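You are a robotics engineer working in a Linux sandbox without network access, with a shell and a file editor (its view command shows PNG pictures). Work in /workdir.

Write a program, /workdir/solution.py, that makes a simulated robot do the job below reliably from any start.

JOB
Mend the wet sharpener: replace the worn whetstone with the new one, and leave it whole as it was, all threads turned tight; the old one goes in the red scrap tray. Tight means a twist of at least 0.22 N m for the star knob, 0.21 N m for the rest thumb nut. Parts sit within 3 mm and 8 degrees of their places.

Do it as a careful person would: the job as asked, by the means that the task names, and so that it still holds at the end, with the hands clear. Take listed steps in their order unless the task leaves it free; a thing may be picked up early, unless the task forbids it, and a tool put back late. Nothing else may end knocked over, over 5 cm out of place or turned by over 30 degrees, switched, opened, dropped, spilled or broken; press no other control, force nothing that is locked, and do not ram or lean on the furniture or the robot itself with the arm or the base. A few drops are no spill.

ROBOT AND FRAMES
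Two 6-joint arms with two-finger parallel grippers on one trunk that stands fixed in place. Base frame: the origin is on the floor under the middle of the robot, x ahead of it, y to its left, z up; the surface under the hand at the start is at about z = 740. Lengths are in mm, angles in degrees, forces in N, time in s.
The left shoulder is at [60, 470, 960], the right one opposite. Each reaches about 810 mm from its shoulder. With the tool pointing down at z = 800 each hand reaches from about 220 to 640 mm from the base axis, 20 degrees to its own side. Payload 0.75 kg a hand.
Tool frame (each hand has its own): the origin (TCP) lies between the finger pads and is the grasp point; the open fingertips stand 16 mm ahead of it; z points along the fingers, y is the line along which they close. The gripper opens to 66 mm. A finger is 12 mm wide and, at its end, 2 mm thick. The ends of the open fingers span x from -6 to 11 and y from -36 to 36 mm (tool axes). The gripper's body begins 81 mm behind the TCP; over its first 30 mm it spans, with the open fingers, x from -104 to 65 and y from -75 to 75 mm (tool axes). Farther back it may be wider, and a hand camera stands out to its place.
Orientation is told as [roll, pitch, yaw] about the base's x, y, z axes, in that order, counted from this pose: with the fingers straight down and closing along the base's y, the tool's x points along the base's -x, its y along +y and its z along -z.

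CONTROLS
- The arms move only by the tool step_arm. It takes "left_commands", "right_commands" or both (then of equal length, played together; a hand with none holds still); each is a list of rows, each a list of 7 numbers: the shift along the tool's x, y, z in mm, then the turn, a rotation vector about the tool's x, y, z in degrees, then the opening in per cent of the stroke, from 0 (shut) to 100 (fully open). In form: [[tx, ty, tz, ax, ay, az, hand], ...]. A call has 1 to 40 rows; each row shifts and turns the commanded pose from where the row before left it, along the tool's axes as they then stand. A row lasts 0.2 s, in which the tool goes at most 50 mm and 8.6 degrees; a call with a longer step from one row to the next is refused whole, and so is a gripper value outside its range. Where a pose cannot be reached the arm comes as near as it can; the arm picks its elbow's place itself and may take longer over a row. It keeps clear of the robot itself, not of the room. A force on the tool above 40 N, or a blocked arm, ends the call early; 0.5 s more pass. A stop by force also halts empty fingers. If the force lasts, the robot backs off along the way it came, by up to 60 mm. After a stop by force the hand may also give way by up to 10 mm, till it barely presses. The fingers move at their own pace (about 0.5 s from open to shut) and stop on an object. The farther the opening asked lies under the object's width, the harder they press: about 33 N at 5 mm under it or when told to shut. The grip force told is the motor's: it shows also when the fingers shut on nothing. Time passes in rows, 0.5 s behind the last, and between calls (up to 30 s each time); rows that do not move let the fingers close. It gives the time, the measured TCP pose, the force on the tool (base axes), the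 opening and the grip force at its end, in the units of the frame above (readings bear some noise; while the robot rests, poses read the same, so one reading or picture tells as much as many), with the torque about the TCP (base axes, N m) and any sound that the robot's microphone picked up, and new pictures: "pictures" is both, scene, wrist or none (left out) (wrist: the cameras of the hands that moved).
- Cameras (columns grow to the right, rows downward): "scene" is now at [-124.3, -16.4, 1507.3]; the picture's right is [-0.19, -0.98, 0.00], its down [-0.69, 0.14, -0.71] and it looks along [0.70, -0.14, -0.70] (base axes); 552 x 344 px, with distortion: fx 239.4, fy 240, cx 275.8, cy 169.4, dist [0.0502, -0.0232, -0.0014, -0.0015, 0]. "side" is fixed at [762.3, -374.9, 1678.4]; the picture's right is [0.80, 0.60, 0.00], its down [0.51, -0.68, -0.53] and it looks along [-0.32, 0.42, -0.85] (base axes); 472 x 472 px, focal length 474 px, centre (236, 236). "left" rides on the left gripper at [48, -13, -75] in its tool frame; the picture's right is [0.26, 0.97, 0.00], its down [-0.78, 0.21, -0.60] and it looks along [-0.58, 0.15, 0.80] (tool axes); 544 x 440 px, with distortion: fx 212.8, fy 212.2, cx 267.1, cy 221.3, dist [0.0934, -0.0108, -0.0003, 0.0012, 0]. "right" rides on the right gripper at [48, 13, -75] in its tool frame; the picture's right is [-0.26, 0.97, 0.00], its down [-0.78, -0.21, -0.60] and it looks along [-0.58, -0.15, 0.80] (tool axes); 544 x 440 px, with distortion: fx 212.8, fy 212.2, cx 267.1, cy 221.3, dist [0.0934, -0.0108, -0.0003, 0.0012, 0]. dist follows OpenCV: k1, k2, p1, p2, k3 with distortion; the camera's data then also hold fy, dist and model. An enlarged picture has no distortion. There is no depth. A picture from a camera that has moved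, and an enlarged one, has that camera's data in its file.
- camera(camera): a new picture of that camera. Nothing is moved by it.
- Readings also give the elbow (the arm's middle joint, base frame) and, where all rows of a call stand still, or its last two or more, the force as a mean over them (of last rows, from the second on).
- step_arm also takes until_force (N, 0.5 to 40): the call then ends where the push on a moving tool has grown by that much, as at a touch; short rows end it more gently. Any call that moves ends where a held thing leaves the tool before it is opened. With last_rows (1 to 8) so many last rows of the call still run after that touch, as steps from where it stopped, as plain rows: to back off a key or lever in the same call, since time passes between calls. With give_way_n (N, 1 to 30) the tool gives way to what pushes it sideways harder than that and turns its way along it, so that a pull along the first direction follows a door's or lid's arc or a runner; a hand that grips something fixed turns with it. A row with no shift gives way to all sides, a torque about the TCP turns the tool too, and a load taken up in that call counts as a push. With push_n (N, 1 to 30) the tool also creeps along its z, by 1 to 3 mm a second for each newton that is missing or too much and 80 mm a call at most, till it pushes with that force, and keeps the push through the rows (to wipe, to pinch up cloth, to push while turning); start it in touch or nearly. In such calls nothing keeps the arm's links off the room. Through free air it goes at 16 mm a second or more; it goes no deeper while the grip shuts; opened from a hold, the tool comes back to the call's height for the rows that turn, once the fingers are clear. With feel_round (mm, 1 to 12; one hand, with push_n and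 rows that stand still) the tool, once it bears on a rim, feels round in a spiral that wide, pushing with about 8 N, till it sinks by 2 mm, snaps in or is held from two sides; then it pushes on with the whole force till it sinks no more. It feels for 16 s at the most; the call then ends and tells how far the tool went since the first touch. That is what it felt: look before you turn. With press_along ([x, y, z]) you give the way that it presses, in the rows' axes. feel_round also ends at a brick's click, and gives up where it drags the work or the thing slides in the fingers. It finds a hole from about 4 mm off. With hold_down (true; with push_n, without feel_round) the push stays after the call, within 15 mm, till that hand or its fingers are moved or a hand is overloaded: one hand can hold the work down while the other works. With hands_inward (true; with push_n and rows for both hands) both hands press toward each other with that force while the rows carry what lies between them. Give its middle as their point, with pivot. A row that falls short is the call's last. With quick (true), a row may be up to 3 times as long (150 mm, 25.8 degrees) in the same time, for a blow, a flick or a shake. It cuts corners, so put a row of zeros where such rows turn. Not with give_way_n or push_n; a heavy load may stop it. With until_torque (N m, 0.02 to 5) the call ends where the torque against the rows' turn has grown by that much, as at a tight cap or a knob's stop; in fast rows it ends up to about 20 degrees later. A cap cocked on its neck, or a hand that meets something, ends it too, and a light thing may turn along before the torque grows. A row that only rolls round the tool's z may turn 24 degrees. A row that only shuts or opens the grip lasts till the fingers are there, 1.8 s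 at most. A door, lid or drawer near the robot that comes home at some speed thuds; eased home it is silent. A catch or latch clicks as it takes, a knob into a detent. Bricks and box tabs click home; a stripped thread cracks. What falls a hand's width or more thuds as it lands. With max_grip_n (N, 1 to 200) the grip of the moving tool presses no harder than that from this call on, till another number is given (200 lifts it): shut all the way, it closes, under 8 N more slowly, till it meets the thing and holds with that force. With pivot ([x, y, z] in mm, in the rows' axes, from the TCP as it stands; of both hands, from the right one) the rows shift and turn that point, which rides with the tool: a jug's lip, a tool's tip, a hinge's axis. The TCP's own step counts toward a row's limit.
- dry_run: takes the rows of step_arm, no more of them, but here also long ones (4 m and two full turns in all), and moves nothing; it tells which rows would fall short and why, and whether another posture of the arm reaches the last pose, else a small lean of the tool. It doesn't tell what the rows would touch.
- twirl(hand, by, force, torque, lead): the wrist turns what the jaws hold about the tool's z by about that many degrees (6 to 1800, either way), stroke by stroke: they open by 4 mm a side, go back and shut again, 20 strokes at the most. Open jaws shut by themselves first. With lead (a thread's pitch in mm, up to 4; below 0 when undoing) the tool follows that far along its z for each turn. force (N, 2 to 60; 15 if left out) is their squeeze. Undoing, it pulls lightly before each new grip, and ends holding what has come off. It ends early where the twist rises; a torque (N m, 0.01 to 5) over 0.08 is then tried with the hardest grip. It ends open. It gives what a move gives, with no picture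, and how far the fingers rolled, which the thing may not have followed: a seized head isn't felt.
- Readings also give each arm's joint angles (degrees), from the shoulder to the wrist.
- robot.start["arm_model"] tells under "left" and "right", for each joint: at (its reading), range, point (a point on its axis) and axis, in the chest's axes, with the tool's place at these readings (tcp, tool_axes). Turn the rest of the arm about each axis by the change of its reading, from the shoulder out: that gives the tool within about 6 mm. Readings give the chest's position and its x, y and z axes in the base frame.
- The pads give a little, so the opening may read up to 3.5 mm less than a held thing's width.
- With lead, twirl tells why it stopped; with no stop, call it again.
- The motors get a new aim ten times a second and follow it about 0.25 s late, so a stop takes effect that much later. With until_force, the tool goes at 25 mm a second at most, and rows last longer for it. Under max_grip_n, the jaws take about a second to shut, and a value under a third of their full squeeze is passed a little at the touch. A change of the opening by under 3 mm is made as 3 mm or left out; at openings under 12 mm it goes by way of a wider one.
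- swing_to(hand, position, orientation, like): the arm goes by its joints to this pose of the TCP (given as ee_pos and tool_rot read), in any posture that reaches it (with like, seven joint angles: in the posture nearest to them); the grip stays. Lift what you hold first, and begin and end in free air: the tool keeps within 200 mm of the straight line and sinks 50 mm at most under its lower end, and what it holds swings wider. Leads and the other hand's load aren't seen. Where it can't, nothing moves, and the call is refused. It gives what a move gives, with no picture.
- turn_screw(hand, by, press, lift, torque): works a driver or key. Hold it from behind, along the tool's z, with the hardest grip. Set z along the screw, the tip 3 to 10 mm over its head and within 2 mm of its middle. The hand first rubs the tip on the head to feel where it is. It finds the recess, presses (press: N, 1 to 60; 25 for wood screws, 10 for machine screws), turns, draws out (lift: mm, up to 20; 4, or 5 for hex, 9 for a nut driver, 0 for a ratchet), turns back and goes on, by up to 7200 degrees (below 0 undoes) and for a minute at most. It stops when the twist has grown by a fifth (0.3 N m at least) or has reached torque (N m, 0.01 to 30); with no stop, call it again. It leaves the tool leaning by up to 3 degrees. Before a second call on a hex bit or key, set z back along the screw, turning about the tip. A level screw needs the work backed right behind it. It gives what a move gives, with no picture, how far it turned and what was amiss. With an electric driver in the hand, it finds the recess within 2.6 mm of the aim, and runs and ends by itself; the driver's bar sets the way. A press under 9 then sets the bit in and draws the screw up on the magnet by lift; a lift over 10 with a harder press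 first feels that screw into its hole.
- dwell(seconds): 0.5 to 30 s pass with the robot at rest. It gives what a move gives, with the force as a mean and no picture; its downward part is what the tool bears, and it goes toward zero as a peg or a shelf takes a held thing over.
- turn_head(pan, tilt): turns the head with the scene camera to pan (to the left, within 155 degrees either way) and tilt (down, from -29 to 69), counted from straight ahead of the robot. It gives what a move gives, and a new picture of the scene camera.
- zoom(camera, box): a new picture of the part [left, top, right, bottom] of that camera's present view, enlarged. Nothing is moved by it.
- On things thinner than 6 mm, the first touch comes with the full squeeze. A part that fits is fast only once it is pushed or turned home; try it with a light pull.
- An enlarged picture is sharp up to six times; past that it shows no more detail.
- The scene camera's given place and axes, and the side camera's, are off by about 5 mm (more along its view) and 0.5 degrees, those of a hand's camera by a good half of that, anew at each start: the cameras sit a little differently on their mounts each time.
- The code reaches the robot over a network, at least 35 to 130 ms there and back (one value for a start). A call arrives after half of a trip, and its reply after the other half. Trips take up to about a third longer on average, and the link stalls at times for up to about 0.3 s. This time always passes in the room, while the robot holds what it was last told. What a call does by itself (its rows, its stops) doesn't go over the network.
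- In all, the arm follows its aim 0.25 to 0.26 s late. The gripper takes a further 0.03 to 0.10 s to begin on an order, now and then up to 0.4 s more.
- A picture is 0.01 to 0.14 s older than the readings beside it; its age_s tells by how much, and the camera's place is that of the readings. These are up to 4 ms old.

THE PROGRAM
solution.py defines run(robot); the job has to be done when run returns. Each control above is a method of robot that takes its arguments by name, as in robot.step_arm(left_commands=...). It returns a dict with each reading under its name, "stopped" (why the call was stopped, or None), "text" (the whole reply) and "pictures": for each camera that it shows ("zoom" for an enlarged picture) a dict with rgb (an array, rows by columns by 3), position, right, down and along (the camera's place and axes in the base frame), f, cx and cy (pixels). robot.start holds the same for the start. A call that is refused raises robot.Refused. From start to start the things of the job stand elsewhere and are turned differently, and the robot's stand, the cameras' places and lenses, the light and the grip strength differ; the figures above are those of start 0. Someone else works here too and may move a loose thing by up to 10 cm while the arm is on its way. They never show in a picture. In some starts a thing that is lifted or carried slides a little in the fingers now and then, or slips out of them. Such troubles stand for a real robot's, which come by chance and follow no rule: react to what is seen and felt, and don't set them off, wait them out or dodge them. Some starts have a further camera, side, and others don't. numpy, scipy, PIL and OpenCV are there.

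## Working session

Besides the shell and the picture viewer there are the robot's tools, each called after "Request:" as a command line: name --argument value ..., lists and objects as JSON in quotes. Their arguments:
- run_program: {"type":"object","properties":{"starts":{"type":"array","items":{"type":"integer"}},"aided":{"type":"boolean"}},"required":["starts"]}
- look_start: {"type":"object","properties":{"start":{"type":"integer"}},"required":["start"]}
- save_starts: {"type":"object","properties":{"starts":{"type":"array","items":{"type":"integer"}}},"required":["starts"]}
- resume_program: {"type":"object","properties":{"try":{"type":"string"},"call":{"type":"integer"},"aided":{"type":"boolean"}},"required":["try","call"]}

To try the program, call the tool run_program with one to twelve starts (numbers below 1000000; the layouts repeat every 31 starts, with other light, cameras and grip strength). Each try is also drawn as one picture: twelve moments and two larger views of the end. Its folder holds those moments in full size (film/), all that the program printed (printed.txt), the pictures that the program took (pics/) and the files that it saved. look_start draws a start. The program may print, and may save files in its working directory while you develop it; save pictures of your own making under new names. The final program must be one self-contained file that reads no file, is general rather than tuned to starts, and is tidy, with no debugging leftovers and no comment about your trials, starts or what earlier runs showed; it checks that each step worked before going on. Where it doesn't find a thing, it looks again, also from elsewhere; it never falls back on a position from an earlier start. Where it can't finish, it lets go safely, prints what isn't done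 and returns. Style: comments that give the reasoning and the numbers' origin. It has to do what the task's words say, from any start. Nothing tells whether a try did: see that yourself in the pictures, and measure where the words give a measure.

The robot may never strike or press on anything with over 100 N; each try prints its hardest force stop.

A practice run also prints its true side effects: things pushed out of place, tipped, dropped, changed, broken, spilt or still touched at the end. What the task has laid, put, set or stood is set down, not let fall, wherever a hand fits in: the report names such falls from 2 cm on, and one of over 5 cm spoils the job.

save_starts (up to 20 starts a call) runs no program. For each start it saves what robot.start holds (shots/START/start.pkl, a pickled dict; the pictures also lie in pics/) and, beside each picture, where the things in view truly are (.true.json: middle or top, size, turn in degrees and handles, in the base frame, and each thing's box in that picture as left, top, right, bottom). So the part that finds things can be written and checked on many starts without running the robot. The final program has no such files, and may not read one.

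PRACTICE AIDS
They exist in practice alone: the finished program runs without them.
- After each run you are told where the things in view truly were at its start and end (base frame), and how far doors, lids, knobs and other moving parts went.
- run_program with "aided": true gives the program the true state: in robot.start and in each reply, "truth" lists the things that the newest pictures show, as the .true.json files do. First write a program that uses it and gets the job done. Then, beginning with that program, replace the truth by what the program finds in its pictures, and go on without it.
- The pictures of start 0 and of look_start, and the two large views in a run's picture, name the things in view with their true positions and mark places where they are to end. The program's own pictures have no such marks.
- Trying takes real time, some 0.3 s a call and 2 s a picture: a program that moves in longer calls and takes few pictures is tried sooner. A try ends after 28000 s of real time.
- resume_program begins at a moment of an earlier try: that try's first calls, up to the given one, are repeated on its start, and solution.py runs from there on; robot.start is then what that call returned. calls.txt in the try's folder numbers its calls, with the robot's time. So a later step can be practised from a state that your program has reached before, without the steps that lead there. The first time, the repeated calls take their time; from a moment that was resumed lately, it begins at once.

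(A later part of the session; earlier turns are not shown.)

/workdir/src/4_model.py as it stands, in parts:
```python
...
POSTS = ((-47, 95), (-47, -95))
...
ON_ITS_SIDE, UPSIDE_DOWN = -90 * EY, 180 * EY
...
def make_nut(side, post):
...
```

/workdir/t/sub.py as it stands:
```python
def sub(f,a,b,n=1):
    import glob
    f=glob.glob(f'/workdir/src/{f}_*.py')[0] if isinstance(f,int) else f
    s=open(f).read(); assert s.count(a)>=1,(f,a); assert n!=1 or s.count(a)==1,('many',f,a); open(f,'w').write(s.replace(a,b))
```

```bash
cd /workdir && cat > /tmp/e.py <<'EOF'
import sys; sys.path.insert(0,'/workdir/t')
from sub import sub
sub(4,"stand=(-100, 362)","stand=(-102, 362)")
sub(4,"def make_nut(side, post):","def make_nut(side, post, stand):")
sub(4,"""                stand=(-96, 266), tight=0.21, falls=[ON_ITS_SIDE, UPSIDE_DOWN],
""","""                stand=stand, tight=0.21, falls=[ON_ITS_SIDE, UPSIDE_DOWN],
""")
sub(4,"stand=(-96, 186)","stand=(-97, 180)")
sub(7,'''        self.nuts = [make_nut("left", POSTS[0]), make_nut("right", POSTS[1])]
''','''        self.nuts = [*map(make_nut, ("left", "right"), POSTS, ((-98, 270), (-98, 232)))]
''')
EOF
python3 /tmp/e.py; export OMP_NUM_THREADS=1; (python3 t/clear.py "ALL[:6]" > /tmp/c1.txt 2>&1 &  python3 t/clear.py "ALL[6:]" > /tmp/c2.txt 2>&1; wait); cat /tmp/c1.txt /tmp/c2.txt; cat dev/slip.py; for r in runs/03[23]_*; do echo "== $r"; grep -h "DROPPED\|Giving\|left the tool" $r/dbg.txt | grep -v '!!! Trying' | cut -c1-130; done
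```

```text
(415, 50) feede l [-102, 362]90 16/48 16/85 | nut l [-98, 270] 16/90 10/32 | nut r [-98, -232] 16/90 16/27 | rest l [-45, 275]0 10/80 16/35 | knob l [100, 80] 16/109 16/69 | flang l [-97, 180] 16/78 6/26 | stone r [70, -276] 16/22 10/55 | 
       | stone l  16/67 16/22 | flang l  8/28 16/70 | knob l  16/69 16/110 | rest l  16/34 10/79 | nut r  16/27 16/89 | nut l  8/30 16/89 | feede l  16/85 16/47
(465, -100) feede r [-102, -362]-90 16/48 16/63 | nut r [-98, -270] 16/79 16/43 | nut r [-98, -232] 16/90 8/28 | rest r [-49, -275]0 10/80 8/35 | knob r [100, -80] 16/109 12/67 | flang r [-97, -180] 16/63 6/25 | stone r [70, -273] 16/22 12/55 | 
       | stone l  16/71 16/15 | flang r  8/26 16/63 | knob r  12/67 16/108 | rest r  10/34 10/79 | nut r  8/27 16/89 | nut r  16/44 16/78 | feede r  16/63 16/48
(415, 0) feede r [-102, -362]-90 16/18 16/24 | nut l [-98, 270] 16/90 16/71 | nut r [-98, -232] 16/90 10/28 | rest l [-45, 275]0 10/80 16/74 | knob l [100, 80] 16/92 16/75 | flang l [-97, 180] 16/67 10/12 | stone r [69, -275] 16/22 12/54 | 
       | stone l  16/67 16/22 | flang l  8/13 16/67 | knob l  16/76 16/93 | rest l  16/91 10/81 | nut r  8/27 16/91 | nut l  16/90 16/91 | feede r  16/24 16/18
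(415, 100) feede l [-102, 362]90 16/66 16/102 | nut l [-98, 270] 16/90 14/31 | nut l [-98, 232] 16/90 10/27 | rest l [-45, 275]0 10/80 16/33 | knob l [100, 80] 16/110 10/58 | flang l [-97, 180] 16/72 10/5 | stone r [70, -276] 16/22 12/56 | 
       | stone l  16/67 16/22 | flang l  8/28 16/72 | knob l  12/59 16/111 | rest l  16/34 10/80 | nut l  10/27 16/91 | nut l  12/30 16/90 | feede l  16/103 16/66
(415, -150) feede r [-102, -362]-90 16/84 16/99 | nut r [-98, -270] 16/90 10/29 | nut r [-98, -232] 16/90 12/27 | rest r [-53, -275]0 10/80 8/35 | knob r [100, -80] 16/110 10/59 | flang r [-97, -180] 16/63 6/25 | stone r [66, -275] 16/22 12/56 | 
       | stone l  16/71 16/15 s604 | flang r  8/5 16/72 | knob r  12/59 16/110 | rest r  8/34 10/80 | nut r  10/27 16/90 | nut r  10/30 16/91 | feede r  16/99 16/83
(465, -150) feede r [-102, -362]-90 16/66 16/82 | nut r [-98, -270] 16/90 12/30 | nut r [-98, -232] 16/90 10/27 | rest r [-49, -275]0 10/80 10/35 | knob r [100, -80] 16/110 10/60 | flang r [-97, -180] 16/72 8/27 | stone r [70, -274] 16/22 12/55 | 
       | (new stone: relay) | stone l [-66, 240] 16/78 16/24 | stone r  8/9 16/22 | flang r  10/5 16/72 | knob r  12/59 16/110 | rest r  8/34 8/79 | nut r  10/27 16/90 | nut r  10/30 16/90 | feede r  16/81 16/66
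(365, 50) feede l [-102, 362]90 16/48 16/85 | nut l [-98, 270] 16/90 10/32 | nut r [-98, -232] 16/90 16/27 | rest l [-45, 275]0 10/80 16/35 | knob l [100, 80] 16/110 12/60 | flang l [-97, 180] 16/72 12/5 | stone r [70, -276] 14/22 10/55 | 
       | stone l  16/67 16/22 | flang l  8/28 16/70 | knob l  10/59 16/110 | rest l  16/34 10/79 | nut r  16/27 16/89 | nut l  8/30 16/89 | feede l  16/85 16/47
(465, -50) feede r [-102, -362]-90 16/18 16/25 | nut l [-98, 270] 16/90 16/69 | nut r [-98, -232] 16/90 10/28 | rest r [-49, -275]0 10/80 8/35 | knob r [100, -80] 16/92 12/66 | flang r [-97, -180] 16/67 10/12 | stone r [70, -273] 16/22 12/55 | 
       | stone l  16/78 16/22 | flang r  12/44 16/67 | knob r  12/66 16/92 | rest r  10/34 10/79 | nut r  10/27 16/89 | nut l  16/90 16/90 | feede r  16/24 16/18
(365, -100) feede r [-102, -362]90 16/120 16/81 | nut l [-98, 270] 16/90 16/91 | nut r [-98, -232] 16/90 10/28 | rest r [-49, -275]0 10/80 8/34 | knob r [100, -80] 16/110 10/58 | flang r [-97, -180] 16/72 8/27 | stone r [69, -275] 16/22 12/54 | 
       | stone l  16/67 16/22 | flang r  8/28 16/72 | knob r  12/59 16/111 | rest r  8/34 10/81 | nut r  8/27 16/91 | nut l  16/90 16/91 | feede r  16/79 16/121
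(365, -50) feede r [-102, -362]-90 16/48 16/62 | nut l [-98, 270] 16/90 16/103 | nut r [-98, -232] 16/90 10/27 | rest r [-49, -275]0 10/80 8/33 | knob r [100, -80] 16/110 10/58 | flang r [-97, -180] 16/72 8/28 | stone r [70, -276] 16/22 12/56 | 
       | stone l  16/67 14/22 | flang r  8/5 16/72 | knob r  10/59 16/111 | rest r  10/34 10/80 | nut r  10/27 16/91 | nut l  16/102 16/90 | feede r  16/63 16/48
(415, -100) feede r [-102, -362]-90 16/66 16/82 | nut r [-98, -270] 16/90 10/29 | nut r [-98, -232] 16/90 12/27 | rest r [-53, -275]0 10/80 8/35 | knob r [100, -80] 16/110 10/59 | flang r [-97, -180] 16/63 6/25 | stone r [66, -275] 16/22 12/56 | 
       | stone l  16/78 16/21 | flang r  8/5 16/72 | knob r  12/59 16/110 | rest r  8/34 10/80 | nut r  10/27 16/90 | nut r  10/30 16/91 | feede r  16/81 16/66

# forced slips early in a carry, as the real ones come
D.rng=None; D.cut=None; D.slipped={}
@wrap(Job,'approach')
def _(old,job,part,places):
    if D.rng is None: D.rng=np.random.default_rng(int(abs(np.sum(D.start['left_ee_pos'])+np.sum(D.start['right_ee_pos']))*10)+SEED)
    key=(part.name,job.bench.worn.pose[2,3]<50)
    if key not in D.slipped:
        D.slipped[key]=1
        if D.rng.random()<SLIPS[part.name]: D.cut=int(D.rng.integers(5,11) if D.rng.random()<.7 else D.rng.integers(11,25)); D.what=part.name
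    return old(job,part,places)
@wrap(Drive,'follow')
def _(old,d,path,free=True,**k):
    if D.cut is None: return old(d,path,free,**k)
    n,D.cut=D.cut,None; old(d,path[:n],False); d.set_jaws(min(66,d.gap+5)); say('DROPPED',D.what,D.job.hand.tool[:3,3],n,len(path)); d.robot.dwell(seconds=.5); d.set_jaws(0)
    raise Trouble('forced drop')
== runs/032_start65
 145 DROPPED left thumb nut [-12.14 276.97  79.18] 30
 257 DROPPED right thumb nut [ -71.2  -225.69  104.41] 45
 398 DROPPED stone flange [-46.63 211.45 124.3 ] 10
== runs/032_start66
 149 DROPPED left thumb nut [   2.01 -254.66  102.13] 0
 265 DROPPED right thumb nut [ -63.77 -290.27   94.93] 30
 296 DROPPED tool rest [ -44.41 -323.57  167.81] 0
 337 !!! Giving up: no attempt worked. Not done: take off the tool rest; take off the star knob; take off the stone flange; put th
== runs/032_start67
  47 DROPPED drip feeder [ -48.28 -292.39  128.16] 20
 138 DROPPED left thumb nut [ -77.8  -286.84  180.17] 45
 307 DROPPED right thumb nut [ -42.02 -326.49  135.53] 0
 378 !!! Giving up: neither hand can bring the right thumb nut to its place. Not done: take off the right thumb nut; take off the 
== runs/032_start68
  43 DROPPED drip feeder [  -7.12 -289.48  114.13] 20
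 214 DROPPED left thumb nut [ -63.71 -288.51   72.65] 45
 296 DROPPED right thumb nut [ -17.19 -239.83   78.21] 0
 396 DROPPED tool rest [ -46.28 -162.73   65.5 ] 0
 488 DROPPED star knob [ -65.23 -289.42   70.13] 30
 497 !!! Giving up: neither hand can bring the star knob to its place. Not done: take off the star knob; take off the stone flange
== runs/032_start69
  45 DROPPED drip feeder [  5.85 175.2  109.34] 20
 128 DROPPED left thumb nut [-19.83 300.89  74.74] 30
 223 DROPPED right thumb nut [ -59.7  -290.66   71.61] 45
 255 DROPPED tool rest [ -15.98 -287.44  129.41] 0
 369 DROPPED star knob [-31.8  193.57 157.55] 45
== runs/032_start70
 144 DROPPED left thumb nut [-58.89 179.76  84.99] 0
 366 DROPPED star knob [ -76.89 -131.28  155.94] 45
 507 !!! Giving up: neither hand can bring the star knob to its place. Not done: take off the star knob; take off the stone flange
== runs/032_start71
  45 DROPPED drip feeder [   0.06 -236.91  109.73] 20
 168 DROPPED left thumb nut [-16.9  274.57  66.92] 45
 277 DROPPED right thumb nut [ -41.5  -262.78   67.18] 30
== runs/032_start72
  44 DROPPED drip feeder [ -67.84 -328.78  106.74] 40
 196 DROPPED left thumb nut [ -86.98 -221.11   84.86] 0
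 310 DROPPED tool rest [ -13.63 -176.26  118.17] 0
 417 DROPPED star knob [ -19.63 -238.96  118.08] 45
 441 !!! Giving up: neither hand can bring the star knob to its place. Not done: take off the star knob; take off the stone flange
== runs/032_start73
 131 DROPPED left thumb nut [-70.97 170.69  61.04] 0
 250 DROPPED tool rest [ -0.42 326.96 112.9 ] 0
 360 DROPPED star knob [-34.97 163.61  73.07] 30
 516 !!! Giving up: no attempt worked. Not done: take off the star knob; take off the stone flange; put the worn stone in the scra
== runs/032_start74
 134 DROPPED left thumb nut [  6.15 194.2  109.02] 0
 220 DROPPED right thumb nut [ -13.68 -312.91   85.27] 0
 274 !!! Giving up: no attempt worked. Not done: take off the right thumb nut; take off the tool rest; take off the star knob; tak
== runs/032_start75
  50 DROPPED drip feeder [ 10.01 310.53 147.95] 20
 205 DROPPED left thumb nut [-52.04 279.47  59.11] 45
 291 DROPPED right thumb nut [ -75.54 -153.86   92.61] 45
== runs/032_start76
 222 DROPPED right thumb nut [  13.04 -262.84   48.71] 0
 378 DROPPED star knob [ -88.01 -290.07  108.73] 45
 390 !!! Giving up: neither hand can bring the star knob to its place. Not done: take off the star knob; take off the stone flange
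== runs/033_start77
 391 DROPPED stone flange [ -93.6  -186.37  172.01] 21 10
== runs/033_start78
 358 DROPPED stone flange [-60.77 135.27 176.5 ] 7 10
 416 !!! Giving up: no attempt worked. Not done: take off the stone flange; put the worn stone in the scrap tray; fit the new ston
== runs/033_start79
 125 DROPPED left thumb nut [-68.33 221.63 182.92] 6 9
 239 DROPPED tool rest [-33.4  281.64 183.18] 20 12
 332 DROPPED star knob [  8.54   4.57 172.92] 5 27
 420 DROPPED worn stone [ 78.05 -92.98 187.37] 10 21
 471 DROPPED new stone [129.41 267.32 194.25] 8 32
 561 DROPPED star knob [ 73.62  56.81 163.12] 9 20
 681 !!! Giving up: no attempt worked. Not done: fit and tighten the star knob; fit the tool rest; fit and tighten the right thumb
== runs/033_start80
 130 DROPPED left thumb nut [-91.16 272.33 175.37] 13 9
 487 DROPPED star knob [100.04  76.44 154.36] 5 32
 604 DROPPED tool rest [-40.25 282.89 173.06] 8 20
 784 DROPPED left thumb nut [-46.04  93.29 172.14] 17 14
== runs/033_start81
 696 DROPPED left thumb nut [ -91.19 -268.26  138.4 ] 8 36
== runs/033_start82
 416 DROPPED new stone [129.44 265.96 120.45] 5 30
 468 DROPPED stone flange [-92.53 186.22 144.3 ] 7 18
 611 DROPPED tool rest [-41.83 281.14 161.26] 7 20
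== runs/033_start83
 372 DROPPED stone flange [ -76.08 -164.98  173.07] 8 10
 421 DROPPED worn stone [ 111.11 -252.33  191.56] 21 24
 544 DROPPED star knob [ 88.03 -63.9  156.83] 9 25
 668 DROPPED tool rest [-48.32  -8.31 179.75] 24 20
 708 !!! Giving up: neither hand can bring the tool rest to its place. Not done: fit the tool rest; fit and tighten the right thum
== runs/033_start84
  48 DROPPED drip feeder [ 88.48 107.4  190.18] 7 17
 164 DROPPED left thumb nut [-76.28 247.46 179.94] 7 9
 243 DROPPED right thumb nut [ -90.83 -270.21  178.51] 10 9
 271 STOPPED stopped in row 6 (left hand): the held thing left the tool; the commanded pose is now the measured one
 311 !!! Giving up: no attempt worked. Not done: take off the tool rest; take off the star knob; take off the stone flange; put th
== runs/033_start85
  40 DROPPED drip feeder [  76.31 -151.87  208.06] 8 17
  88 !!! Giving up: no attempt worked. Not done: take off the drip feeder; take off the left thumb nut; take off the right thumb n
== runs/033_start86
 518 DROPPED star knob [ 41.53 -26.13 167.08] 16 25
 631 DROPPED tool rest [ -45.77 -279.95  131.67] 6 20
 783 DROPPED left thumb nut [-46.25  93.01 171.41] 15 15
== runs/033_start87
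 247 DROPPED right thumb nut [ -74.93 -236.86  185.03] 7 9
 426 !!! Giving up: no attempt worked. Not done: take off the stone flange; put the worn stone in the scrap tray; fit the new ston
== runs/033_start88
 246 DROPPED tool rest [ -10.74 -167.17  192.55] 7 12
 283 !!! Giving up: no attempt worked. Not done: take off the tool rest; take off the star knob; take off the stone flange; put th
```

```bash
cd /workdir; ls; wc -l src/*.py; cat build.sh; diff -r src src_034 | head -200
```

```text
__pycache__
build.sh
dbg.txt
dev
mk.sh
mont.py
pics
runs
sheet.py
shots
sol_034.py
solution.py
src
src_031
src_032
src_033
src_034
src_034pre
start0
summ.py
t
v
  142 src/1_geometry.py
  246 src/2_shapes.py
  222 src/3_vision.py
  241 src/4_model.py
  184 src/5_arm.py
  254 src/6_hand.py
  259 src/7_bench.py
  461 src/8_job.py
 2009 total
#!/bin/bash
# ./build.sh [dev files] : final program, plus optional debug hooks
first=1
for f in src/[1-8]_*.py "$@"; do
  [ $first = 1 ] || printf '\n\n'
  first=0
  cat "$f"
done > solution.py
diff -r src/4_model.py src_034/4_model.py
148,153d147
<     def sits(self, place):
<         """Whether the part is at a place that bears it: if it is seen lower, the match errs."""
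<         miss = offset(self.pose, place)
<         return (length(np.maximum(miss[:3], (-np.inf, -np.inf, 0))) < 2.8 and tilt(self.pose) < 4
<                 and not toppled(self.pose) and (self.period < 360 or abs(miss[5]) < 6))
< 
170c164
<                 stand=(-102, 362), falls=[90 * axis for axis in (EX, -EX, EY)],
---
>                 stand=(-92, 360), falls=[90 * axis for axis in (EX, -EX, EY)],
174c168
< def make_nut(side, post, stand):
---
> def make_nut(side, post):
180c174
<                 stand=stand, tight=0.21, falls=[ON_ITS_SIDE, UPSIDE_DOWN],
---
>                 stand=(-92, 272), tight=0.21, falls=[ON_ITS_SIDE, UPSIDE_DOWN],
191c185
<                 grips=ribs, width=5.4, opening=20, weight=1.6, stand=(-45, 275),
---
>                 grips=ribs, width=5.4, opening=20, weight=1.6, stand=(-44, 275),
210c204
<                 stand=(-97, 180), falls=[18 * EY])
---
>                 stand=(-94, 186), falls=[18 * EY])
diff -r src/7_bench.py src_034/7_bench.py
37c37
<         self.nuts = [*map(make_nut, ("left", "right"), POSTS, ((-98, 270), (-98, 232)))]
---
>         self.nuts = [make_nut("left", POSTS[0]), make_nut("right", POSTS[1])]
54,59c54,57
<     def free_poses(self, part, spots, turns, margin, reserved=()):
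<         """Spot by spot, the poses in which the part would lie on the board or the housing, clear
<         of all else by the margin. What is over 30 mm high is passed on a longer way down and may
<         be tipped over, so it gets three times the margin."""
<         ground = self.relief(part, 0)
<         near, far = (self.relief(part, k * margin, [*reserved, *self.barred]) for k in (1, 3))
---
>     def free_poses(self, part, spots, turns, margin=4, reserved=()):
>         """Spot by spot, the poses in which the part would lie clear of all else, on the board or
>         the housing."""
>         ground, margins = self.relief(part, 0), self.relief(part, margin, [*reserved, *self.barred])
63,64c61,62
<                 if (near.under(points).max() <= level and far.under(points).max() <= level + 30
<                         and (ground.under(points) == level).mean() > 0.8):
---
>                 clear = margins.under(points).max() <= level
>                 if clear and (ground.under(points) == level).mean() > 0.8:
diff -r src/8_job.py src_034/8_job.py
331,333c331,333
<         if not part.sits(place):
<             self.carry(part, lambda hand: part.alike(place))
<         if not part.sits(place):
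---
>         self.carry(part, lambda hand: part.alike(place))
>         miss = offset(part.pose, place)
>         if length(miss[:3]) > 2.8 or tilt(part.pose) > 4 or part.period == 360 and abs(miss[5]) > 6:
383,388c383,387
<         """Turn the open hand to that angle about the thread, and centre it there. It turns a
<         little higher up, or a finger might dip beside the tool rest and pull the hand aside."""
<         hand, goal = self.hand, axis @ at(yaw=angle)
<         hand.move(up(axis @ at(yaw=self.angle(axis)), 6), free=False)
<         stopped = hand.drive.roll(angle - self.angle(axis), until_torque=0.25)
<         if stopped or length(hand.miss(goal)[:2]) > 12:
---
>         """Turn the open hand to that angle about the thread, and centre it there."""
>         hand = self.hand
>         if length(hand.wrist(axis)) > Hand.EASY:        # or a finger may dip beside the tool rest
>             hand.move(up(axis @ at(yaw=self.angle(axis)), 6), free=False)
>         if hand.drive.roll(angle - self.angle(axis), until_torque=0.25):
390c389
<         hand.settle(goal, 1.0)
---
>         hand.settle(axis @ at(yaw=angle), 1.0)
```

```bash
cd /workdir; cat src/7_bench.py src/8_job.py
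```

```text
# ------------------------------------------------------------------------------------ the bench

MOVED = 110         # someone may move a loose thing by up to 10 cm
CLEAR = 0.78        # shadows and grooves can match up to three quarters of a small part's outline


def merit(fitted):
    """The points of a fit that found an edge, less a part of those that did not."""
    _, found = fitted
    return found.count * found.share


def fixed(found):
    """A piece of a straight edge matches anywhere along it, and so does not fix a place."""
    return np.linalg.eigvalsh(found.covariance[:2, :2]).max() < 2.5 ** 2


def distinct(fits):
    """The poses of the fits that match best, one for each place."""
    poses = []
    for pose, found in sorted(fits, key=lambda fitted: -fitted[1].share):
        if found.share > 0.5 and found.count > 13 and all(
                length((pose - other)[:2, 3]) > 25 for other in poses):
            poses.append(pose)
    return poses


class Bench:
    """What is known of the sharpener and the loose things round it."""

    def __init__(self, robot):
        self.robot = robot
        # The base frame's pose: level, and as the head's camera with its mounting error has it.
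        self.robot_base = self.head_base = None
        self.scene = None
        self.feeder, self.rest = make_feeder(), make_rest()
        self.nuts = [*map(make_nut, ("left", "right"), POSTS, ((-98, 270), (-98, 232)))]
        self.knob, self.flange = make_knob(), make_flange()
        self.worn, self.new, self.tray = make_worn_stone(), make_new_stone(), make_tray()
        self.in_the_way = [self.feeder, *self.nuts, self.rest, self.knob, self.flange]
        self.parts = [*self.in_the_way, self.worn, self.new, self.tray]
        self.fixtures = [SHARPENER, LEAFLET]
        self.barred = []        # places where something unseen has been felt

    def lying(self, but):
        return [part for part in self.parts if part is not but and part.pose is not None]

    def landmarks(self):
        return [SHARPENER, SPINDLE, *(part for part in self.parts if part.untouched)]

    def relief(self, but, margin, more=()):
        return Relief([*self.fixtures, *more, *self.lying(but)], margin)

    def free_poses(self, part, spots, turns, margin, reserved=()):
        """Spot by spot, the poses in which the part would lie on the board or the housing, clear
        of all else by the margin. What is over 30 mm high is passed on a longer way down and may
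        be tipped over, so it gets three times the margin."""
        ground = self.relief(part, 0)
        near, far = (self.relief(part, k * margin, [*reserved, *self.barred]) for k in (1, 3))
        for (x, y, _), level in zip(spots, ground.under(spots)):
            for pose in (at(x, y, level) @ turned for turned in turns if level in (0, DECK)):
                points = apply(pose, part.points)
                if (near.under(points).max() <= level and far.under(points).max() <= level + 30
                        and (ground.under(points) == level).mean() > 0.8):
                    yield pose

    def stands(self, part, sign):
        """Free places for the part, each with a price for its distance from the part's usual
        stand on that side."""
        usual = np.array([*part.stand, 0]) * (1, sign, 1)
        ways = lattice(spaced(-240, 240, 4), spaced(-200, 200, 8), [0])
        turns = [at(yaw=yaw) for yaw in range(0, 360 if part.period == 360 else 1, 90)]
        # The stands of the larger parts that are still to come off are kept free.
        reserved = [Body(other.shapes, at(other.stand[0], sign * other.stand[1]))
                    for other in (self.rest, self.flange) if other.untouched and other is not part]
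        poses = self.free_poses(part, usual + ways[np.argsort(length(ways))], turns, 4, reserved)
        return [(length(pose[:2, 3] - usual[:2]) / 3, pose @ spin)
                for pose in islice(poses, 250) for spin in part.spins]

    def stands_free(self, part):
        """Whether the part stands upright where it is in nothing's way."""
        spot, yaw = part.pose[:3, 3], heading(part.pose[:, 0])
        return any(length(offset(pose, part.pose)) < 5
                   for pose in self.free_poses(part, spot[None], [at(yaw=yaw)], 0))

    # ---- finding things

    def find_sharpener(self):
        """Fix the sharpener's frame by the head's camera. The robot faces the table, so the
        search covers what the arms can reach, with the board at about the height of the table."""
        for pan, tilt_down in ((0, 50), (20, 45), (-20, 55)):
            view = View(self.robot.turn_head(pan=pan, tilt=tilt_down)["pictures"]["scene"])
            guesses = likely_poses(view, SHARPENER.shapes, np.array([430, 0, BOARD_HEIGHT]),
                                   (180, 330), [at(yaw=yaw) for yaw in range(-24, 25, 6)])
            pose, found = max((fit(view, Body(SHARPENER.shapes, guess), [], [np.eye(4)],
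                                   variances(10, 10, 5, 0.4, 0.4, 3)) for guess in guesses),
                              key=lambda result: result[1].count)
            if found.share < 0.4:
                continue
            self.scene, self.head_base = view, inverse(pose)
            view.pose = self.head_base @ view.told
            close = self.overview(MIDDLE, (200, 420))
            found = aim_camera(close, self.landmarks(), [], 1, variances(3 * [5], 3 * [0.4]))
            if found.share > 0.45:
                self.head_base = close.pose @ inverse(close.told)
                self.robot_base = inverse(upright(inverse(self.head_base)))
                return
        raise GiveUp("the sharpener is not to be seen")

    def overview(self, centre, span):
        """An enlarged picture from the head, of the table within span of the centre."""
        corners = centre * (1, 1, 0) + lattice(*((-half, half) for half in span), (0, 90))
        pixels = self.scene.project(corners)
        box = np.clip([pixels.min(0), pixels.max(0)], 0, self.scene.size).astype(int)
        view = View(self.robot.zoom(camera="scene", box=box.ravel().tolist())["pictures"]["zoom"])
        view.pose = self.head_base @ view.told
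        return view

    def fit_near(self, view, part, believed, riders):
        """The part's pose and its match, within some millimetres of the believed pose."""
        yaws = ((-8, 0, 8) if toppled(believed) else spaced(-36, 36, 9) if part.period == 72
                else (-4, 0, 4) if part.period else (0,))

        def trial(pose, spread, lean):
            shifts = (spaced(-2 * s, 2 * s, 1.5) if s > 1 else [0] for s in spread)
            moves = [shifted(np.eye(4), np.array([*shift, 0, 0, yaw]), pose[:3, 3])
                     for *shift, yaw in lattice(*shifts, yaws)]
            return fit(view, Body(part.shapes, pose), self.cover(part, riders), moves,
                       variances(spread, lean, lean, max(yaws) + 0.1))

        # One picture tells a small thing's distance badly. So it is taken to be centred on its
        # spindle or stud, or to lie on what is under it, unless that fits clearly worse.
        pose, relief = part.levelled(believed), self.relief(part, 0)
        if part.guided(pose):
            pose[:2, 3], spread = part.seat[:2, 3], (0.5, 0.5, 3)
        else:
            ground = np.median(relief.under(apply(pose, part.points)))
            pose, spread = up(pose, ground - part.lowest(pose)), (3, 3, 0.8)
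        pose, found = trial(pose, spread, 1)
        if found.share < 0.75:
            other, loose = trial(believed, (3, 3, 2), 3)
            if loose.share > found.share + 0.2 and part.sunk(other, relief) < 5:
                return other, loose
        return pose, found

    def locate(self, view, part, riders=()):
        pose, found = self.fit_near(view, part, part.pose, riders)
        if part.fallen and found.share < 0.85:      # how it lies may show better from here
            fits = self.candidates(view, part, apply(part.pose, part.middle), (8, 8), riders)
            if fits and fits[0][1].share > found.share + 0.12:
                pose, found = fits[0]
        return self.has_colour(view, part, pose, riders) and self.accept(part, pose, found, 0.5)

    def has_colour(self, view, part, pose, riders):
        """Edges alone can be had by chance, as among the worn stone's grooves."""
        points, others = apply(pose, part.core), self.cover(part, riders)
        points = points[view.shows(points) & ~hidden(view.eye, points, others, 1, 5)]
        return len(points) > 2 and view.coloured(points[None], part.colour)[0] >= part.colour.share

    def candidates(self, view, part, centre, span, riders=(), raised=0, fallen=True):
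        """Fits of the part within span of the centre, best first. It may be on its seat, or on
        whatever else is there; if it has fallen, it may lie in any way."""
        relief, others = self.relief(part, 0), self.cover(part, riders)
        feet, wide = part.points[::len(part.points) // 100 + 1], max(span) > 50
        step = np.clip(np.degrees(4 * view.pixel_size(centre) / part.radius), 4, 15)
        twins = [nut for nut in self.nuts if part in self.nuts and nut is not part]
        fits = []

        def sift(turned, places):
            points = apply(turned, feet)
            ground = relief.under((places[:, None] + points).reshape(-1, 3))
            heights = ground.reshape(len(places), -1) - points[:, 2]
            places[:, 2] = heights.max(1) + raised
            # It must be borne on every side of its middle, as nearly as the few lies allow.
            bearing = heights > heights.max(1, keepdims=True) - 3 - part.radius / 6
            borne = (bearing @ (points @ compass(1, 1)[1].T > -part.radius / 8)).all(1)
            share = view.coloured(places[:, None] + apply(turned, part.core), part.colour)
            return places[borne & (share > 0.7 * part.colour.share)]

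        def consider(pose, found):
            if self.has_colour(view, part, pose, riders) and all(
                    length((pose - twin.pose)[:2, 3]) > twin.radius for twin in twins):
                # A wrong lie can match well too: often by sinking into the ground, and, as it
                # shows more of its edges, by a fifth more points than the upright one.
                doubt = (1 + (part.sunk(pose, relief) / 4) ** 2) * (1.2 if pose[2, 2] < 0.99 else 1)
                fits.append((pose, found._replace(count=found.count / doubt)))

        if part.seat is not None and (abs(part.seat[:2, 3] - centre[:2]) < span).all():
            consider(*self.fit_near(view, part, up(part.seat, 3), riders))
        for lie in part.lies if fallen else part.lies[:1]:
            # From afar only the place matters, and a lean that lifts the rim by 14 mm hardly shows.
            if wide and 1 < np.radians(tilt(lie)) * part.radius < 14:
                continue
            turns = [at(yaw=yaw) @ lie for yaw in self.yaws(part, lie, step)]
            covariance = variances(6, 6, 3, 5, 5, 5 if len(turns) > 1 else 0.1)
            for guess in likely_poses(view, part.shapes, centre, span, turns, sift):
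                body = Body(part.shapes, guess)
                consider(*fit(view, body, others, [np.eye(4)], covariance, (9, 5, 3)))
            if wide and any(found.share > 0.88 and found.count > 25 for _, found in fits):
                break
        return sorted(fits, key=merit, reverse=True)

    def yaws(self, part, lie, step):
        """The ways that the part may point when it lies like that."""
        if part is self.rest:       # both ends look alike; it is taken to have turned least
            return heading(part.pose[:, 0]) + np.arange(-90, 90, step)
        period = part.period if tilt(lie) < 1 else 360
        return np.arange(0, period or 1, step if part.period else 15)

    def board_candidates(self, part, **options):
        """As candidates, from the head: on each half of the board and the table round it."""
        fits = []
        for centre in np.array([(20.0, 220, 0), (20, -220, 0)]):
            view = self.overview(centre, (210, 260))
            fits += self.candidates(view, part, centre, (180, 230), **options)
        return sorted(fits, key=merit, reverse=True)

    def choose(self, part, fits, share=0.55, count=14):
        return bool(fits) and self.accept(part, *fits[0], share, count)

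    def neighbours(self, part, place):
        """The loose things that someone could have moved into the way of the part at that place."""
        return [thing for thing in self.lying(part)
                if not (part.guided(place) or thing.guided(thing.pose))
                and length((thing.pose - place)[:2, 3]) < thing.radius + part.radius + MOVED]

    def any_moved(self, view, things, riders):
        """Whether any of the things is seen to have left its place, and is found at another."""
        before = [thing.pose[:3, 3] for thing in things]
        for thing, centre in zip(things, before):
            if len(Outline(view, [thing], self.cover(thing, riders)).points) < 20:
                continue
            pose, found = self.fit_near(view, thing, thing.pose, riders)
            if found.share < 0.45:
                fits = self.candidates(view, thing, centre, 2 * [MOVED], riders, fallen=False)
                self.choose(thing, [one for one in fits if fixed(one[1])], CLEAR, 30)
            elif thing is self.tray and fixed(found):       # the head has seen it only roughly
                self.accept(thing, pose, found, CLEAR)
        return any(length(thing.pose[:3, 3] - centre) > 8 for thing, centre in zip(things, before))

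    def cover(self, part, riders):
        return [*riders, SHARPENER, SPINDLE, *self.lying(part)]

    @staticmethod
    def accept(part, pose, found, share, count=14):
        if found.share < share or found.count < count:
            return False
        # A slight tilt is the match's error: the part stands on something level.
        level = part.levelled(pose)
        part.pose = pose if length(offset(pose, level)[3:]) > 3 else level
        return True

    def search_board(self, part, raised=0):
        if not self.choose(part, self.board_candidates(part, raised=raised, fallen=False)):
            raise Trouble(f"the {part.name} is not to be seen")

    def find_new_stone(self):
        self.search_board(self.new, BATTENS.top)
        self.fixtures.append(Body([BATTENS], at(*self.new.pose[:2, 3])))
# -------------------------------------------------------------------------------------- the job

PITCH = 1.25        # of the M8 threads
LOOSE = 7           # a nut or the knob is free, and rests on its thread's start, this far up
STROKE = 288        # four lobes of the knob; the wrist has 350 degrees
# A bore catches its pin from about 1.2 mm off. After a miss, the aim goes round in two rings,
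# each beginning along the tool's x, where its camera is least sure.
RETRIES = [(0, 0), (0, 0), (1.4, 0), (-1.4, 0), (0, 1.3), (0, -1.3),
           (2.6, 0), (-2.6, 0), (1.4, 2), (-1.4, -2), (1.4, -2), (-1.4, 2)]
< truncated lines 269-392 >
...if price < best:
                best, choice = price, pose
        return best, choice

    def plan(self, part, places):
        """The hand and the grip that best take the part to one of the places; None if neither
        hand reaches both ends. The part's pose is spun to the like-looking one that is meant."""
        reliefs, best, choice = self.reliefs(part), np.inf, None
        starts, places = part.alike(part.pose), lru_cache(places)
        for hand, grip in product(self.hands, part.turning if toppled(part.pose) else part.grips):
            price, start = self.best_place(hand, part, grip, starts, reliefs)
            if price < best:
                price += self.best_place(hand, part, grip, places(hand), reliefs)[0]
                price += hand is not self.hand
            if price < best:
                best, choice, part.pose = price, (hand, grip), start
        return choice

    # ---- finding a part

    def regard(self, part, distance, span):
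        """Point a hand at the part's place from that far, and tell what may be the part."""
        centre = apply(part.pose, part.middle)
        centre[2] = self.bench.relief(part, 6).under(centre[None])[0] + part.middle[2]
        reliefs = self.reliefs(None)
        tools = [down(centre, yaw, pitch) @ frame(place=-distance * EZ)
                 for yaw in range(0, 360, 30) for pitch in range(-40, 41, 10)]
        # A look that is repeated should be from elsewhere.
        price, hand, tool = min(
            ((hand.strain(tool, part, 0, reliefs) + 3 * (hand is not self.hand)
              + 2 * sum(length(offset(tool, past).reshape(2, 3)).max() < 35 for past in self.looks),
              hand, tool) for hand, tool in product(self.hands, tools)), key=first)
        if price == np.inf:
            return []
        self.use(hand)
        self.looks.append(tool)
        hand.drive.opening = Drive.STROKE
        hand.travel(tool)
        return self.bench.candidates(hand.look(), part, centre, 2 * [span], hand.riders())

    def search(self, part):
        """Find a part that has fallen or been moved: roughly from high over its last place, or
        else from the head; then from close by, which shows how it lies. A match that isn't clear
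        counts only if it stays the best."""
        last, seen, part.fallen = part.pose, [], True
        for from_head in (False, True):
            if from_head:
                self.use(None)
            fits = self.bench.board_candidates(part) if from_head else self.regard(part, 170, MOVED)
            for guess in distinct(fits)[:3]:
                part.pose = guess
                fits = self.regard(part, min(170, 30 + 2 * part.radius), 20)
                if self.bench.choose(part, fits, CLEAR):
                    return
                seen += fits[:1]
            part.pose = last
        if not self.bench.choose(part, sorted(seen, key=lambda fitted: -fitted[1].share)):
            raise Trouble(f"the {part.name} is not to be seen")

    def find(self, part):
        """Look at the part. Tells whether it and the things round it were where they were left."""
        bench, view, riders = self.bench, self.hand.look(), self.hand.riders()
        if bench.locate(view, part, riders):
            return not bench.any_moved(view, bench.neighbours(part, part.pose), riders)
        self.search(part)
        return False

    # ---- carrying

    def hover(self, part, places):
        """Bring a hand over the part, till it lies where the grip was planned. Returns that."""
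        self.part = part
        for _ in range(4):
            choice = self.plan(part, places)
            if choice is None:
                return None
            hand, grip = choice
            self.use(hand)
            hand.drive.opening = part.opening
            hand.travel(up(part.pose @ grip, part.height + 12))
            if self.find(part):
                miss = hand.miss(up(part.pose @ grip, part.height + 12))
                if (length(miss.reshape(2, 3)) < 9).all():
                    return grip
        raise Trouble("it does not lie where it was seen")

    def pick(self, part, places):
        """Take the part and lift it free. False if no hand can take it to the places."""
        if part.threaded:
            self.undo(part)
        grip = self.hover(part, places)
        if grip is None:
            return False
        hand = self.hand
        hand.settle(up(part.pose @ grip, part.height + 6), 1.5)
        if not hand.slide(part.pose @ grip, part.height + 6, 4, 12):
            raise Trouble("the fingers came down on something")
        seen = self.bench.locate(hand.look(), part, hand.riders())
        if not seen or (length(hand.miss(part.pose @ grip).reshape(2, 3)) > 14).any():
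            raise Trouble("it is not between the fingers")
        hand.settle(part.pose @ grip, 0.9)
        hand.take(part, grip)
        start = hand.tool
        if not hand.slide(start, 0, part.guided(part.pose) + 7, 5):
            hand.move(start, free=False)
            hand.let_go()
            part.threaded = bool(part.tight and part.guided(part.pose))
            raise Trouble("it does not come free")
        return True

    def approach(self, part, places):
        """Bring the held part close over the best of the places, and return that. It stays higher
        than the loose things round there till a look has shown that none has been moved."""
        hand, bench = self.hand, self.bench
        for _ in range(5):
            _, place = self.best_place(hand, part, inverse(hand.inhand), places(hand),
                                       self.reliefs(part))
            if place is None:
                break
            things = bench.neighbours(part, place)
            height = 14 + max([part.guided(place)]
                              + [(thing.pose - place)[2, 3] + thing.height for thing in things])
            hand.travel(up(place @ inverse(hand.inhand), height))
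            view = hand.look()
            hand.see_held(view)
            if bench.any_moved(view, things, hand.riders()):
                continue
            # The part may hide a low thing that has been moved under it, so it feels its way.
            line = place @ inverse(hand.inhand)
            if not things or height < 27:
                return place
            hand.move(up(line, 27))
            if hand.slide(line, 27, 6, 7):
                return place
            bench.barred.append(Body(part.shapes, place))
            hand.move(up(line, height), free=False)
        raise Trouble("the hand cannot get it there as it holds it")

    def put(self, part, places):
        """Set the held part down at the best of the places, and see where it has come to lie."""
        hand = self.hand
        place = self.approach(part, places)
        depth = part.guided(place)
        for retry in RETRIES if depth else RETRIES[:2]:
            aim = frame(place=apply(at(yaw=heading(hand.tool[:, 0])), (*retry, 0))) @ place
            hand.settle(up(aim @ inverse(hand.inhand), depth + 5), 1.5)
            if depth:
                hand.see_held(hand.look())
                hand.settle(up(aim @ inverse(hand.inhand), depth + 4), 0.8)
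            # The last step presses lightly, so that the part surely stands before it is let go.
            line = aim @ inverse(hand.inhand)
            hand.slide(line, depth + 4, -1.5, 3.5)
            if hand.miss(line)[2] > (-2.5 if depth else -4):
                break
            hand.slide(hand.tool, 0, hand.miss(line)[2] + depth + 6, 5)
        else:
            raise Trouble("it does not go down into its place")
        hand.let_go()
        hand.slide(hand.tool, 0, part.height + 12, 15)
        self.find(part)

    def bring(self, part, places):
        """Tells whether a hand could take the part to one of the places, and has done so."""
        if not self.pick(part, places):
            return False
        self.put(part, places)
        return True

    def carry(self, part, places):
        """Bring the part to the places, if need be by way of others: a toppled one is turned up
        a quarter turn at a time, and from a clearing another grip or hand may reach farther."""
        for _ in range(7):
            lie = part.lie_at(part.pose)[0]
            if toppled(lie):
                if self.bring(part, self.clearings(part, part.next_lie(lie), places)):
                    continue
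            elif self.bring(part, places):
                if not toppled(part.pose):
                    return
                continue
            lie = lie if toppled(lie) else np.eye(4)
            if not self.bring(part, self.clearings(part, lie, places)):
                break
        raise GiveUp(f"neither hand can bring the {part.name} to its place")

    def lay_aside(self, part):
        if not self.bench.stands_free(part):
            self.carry(part, self.stands(part))

    def scrap(self, part):
        tray = self.bench.tray
        self.carry(part, lambda hand: part.alike(up(tray.pose, TRAY_FLOOR)))
        inside = apply(inverse(tray.pose), part.pose[:3, 3])
        if np.abs(inside[:2]).max() > 26 or tilt(part.pose) > 6:
            raise Trouble("it does not lie flat in the tray")

    def refit(self, part):
        place = up(part.seat, LOOSE if part.tight else 0)
        if not part.sits(place):
            self.carry(part, lambda hand: part.alike(place))
        if not part.sits(place):
            raise Trouble("it does not sit in its place")

    def fasten(self, part):
        if not part.threaded:
            self.refit(part)
        self.tighten(part)

    # ---- threads

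    def over_thread(self, part):
        """Bring a hand round the part, with its wrist in the middle of its range. Returns the
        tool's pose there; it is the same at any height of the part, as the pads are long enough."""
        centre = up(part.seat, min(part.grips, key=tilt)[2, 3])[:3, 3]
        # The hand at work keeps on, unless it would be much stretched and the other one less so.
        hand = min(self.hands, key=lambda hand: (
            max(Hand.EASY, length(hand.wrist(down(centre)))) + 2 * (hand is not self.hand)))
        self.part = part

        def axis():
            yaws = heading(part.pose[:, 0]) + 90 + np.arange(0, 360, 36)
            poses = [hand.within_reach(down(centre, yaw)) for yaw in yaws]
            return min(poses, key=lambda pose: abs(hand.joints(pose)[5]))

        def go_over():
            self.use(hand)
            hand.drive.opening = part.opening
            hand.travel(up(axis(), part.height + 12))

        go_over()
        if not self.find(part):
            go_over()
        if length((part.pose - part.seat)[:2, 3]) > 3 or toppled(part.pose):
            part.threaded = False
            raise Trouble("it is not on its thread")
        if tilt(axis()) > 6:
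            raise GiveUp(f"neither hand can stand straight over the {part.name}")
        hand.settle(up(axis(), part.height + 8), 1.5)
        if not hand.slide(axis(), part.height + 8, 2, 12):
            raise Trouble("the fingers came down on something")
        hand.look()
        part.untouched = False
        return axis()

    def angle(self, axis):
        """How far the hand is turned about the thread."""
        hand = self.hand
        return hand.arm.sign * (hand.joints(axis) - hand.drive.q)[5]

    def wind(self, axis, angle):
        """Turn the open hand to that angle about the thread, and centre it there. It turns a
        little higher up, or a finger might dip beside the tool rest and pull the hand aside."""
        hand, goal = self.hand, axis @ at(yaw=angle)
        hand.move(up(axis @ at(yaw=self.angle(axis)), 6), free=False)
        stopped = hand.drive.roll(angle - self.angle(axis), until_torque=0.25)
        if stopped or length(hand.miss(goal)[:2]) > 12:
            raise Trouble("a finger caught on something")
        hand.settle(goal, 1.0)

    def stroke(self, part, axis, way, **options):
        """One turn of the wrist with the part. Tells whether the twist ended it."""
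        drive = self.hand.drive
        self.wind(axis, -way * STROKE / 2)
        self.hand.shut_on(part)
        stopped = drive.roll(way * STROKE, **options)
        if abs(drive.gap - part.width) > 5:
            raise Trouble("it has slipped out of the fingers")
        drive.set_jaws(part.opening)
        return stopped

    def risen(self, part, axis):
        """How far the part stands over its seat, as seen from just above it."""
        self.wind(axis, 0)
        self.hand.slide(axis, 0, part.height + 12, 15)
        self.find(part)
        rise = (part.pose - part.seat)[2, 3]
        part.threaded = rise < LOOSE - 2
        return rise

    def undo(self, part):
        axis = self.over_thread(part)
        turns = max(0, part.seat[2, 3] + LOOSE - part.pose[2, 3]) / PITCH + 1
        for _ in range(int(np.ceil(turns * 360 / STROKE))):
            self.stroke(part, axis, -1)
        part.pose = at(*part.seat[:3, 3] + LOOSE * EZ, heading(part.pose[:, 0]))
        self.risen(part, axis)
        if part.threaded:
            raise Trouble("it has not come up its thread")

    def tighten(self, part):
        axis = self.over_thread(part)
        hand, drive = self.hand, self.hand.drive
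        # A stop comes a quarter of a second late, so the last turn before the seat goes slowly.
        # In quick rows the wrist's own drag can show as 0.12 N m.
        part.threaded = True
        quick = ((part.pose - part.seat)[2, 3] / PITCH - 0.8) * 360 / STROKE
        for count in range(int(quick) + 5):
            if self.stroke(part, axis, 1, step=24 if count + 1 < quick else 8, until_torque=0.22):
                break
        # Grip afresh with room to turn on, a whole number of the knob's lobes back.
        self.wind(axis, self.angle(axis) % 72 - 72)
        drive.roll(-6)
        drive.roll(6, step=2)
        friction, twists = drive.twist, []
        hand.shut_on(part)
        # The twist grows by about 0.02 N m a degree, till the pads slip at about 0.35.
        while len(twists) < 25 and max(twists, default=0) < 1.5 * part.tight:
            drive.roll(2)
            twists.append(friction - drive.twist)
        drive.relax()
        drive.set_jaws(part.opening)
        part.pose = at(*part.seat[:3, 3], heading(part.pose[:, 0]))
        if self.risen(part, axis) > 2.5 or max(twists) < 1.15 * part.tight:
            raise Trouble("it is not tight on its seat")


def run(robot):
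    job = Job(robot)
    steps = list(job.steps())
    try:
        while steps:
            job.persist(*steps[0])
            steps.pop(0)
    except (GiveUp, robot.Refused) as reason:
        print(f"Giving up: {reason}. Not done: {'; '.join(step[0] for step in steps)}.")
    try:
        job.finish()
    except (GiveUp, Trouble, robot.Refused) as reason:
        print(f"The hand is not clear of the work: {reason}.")
```

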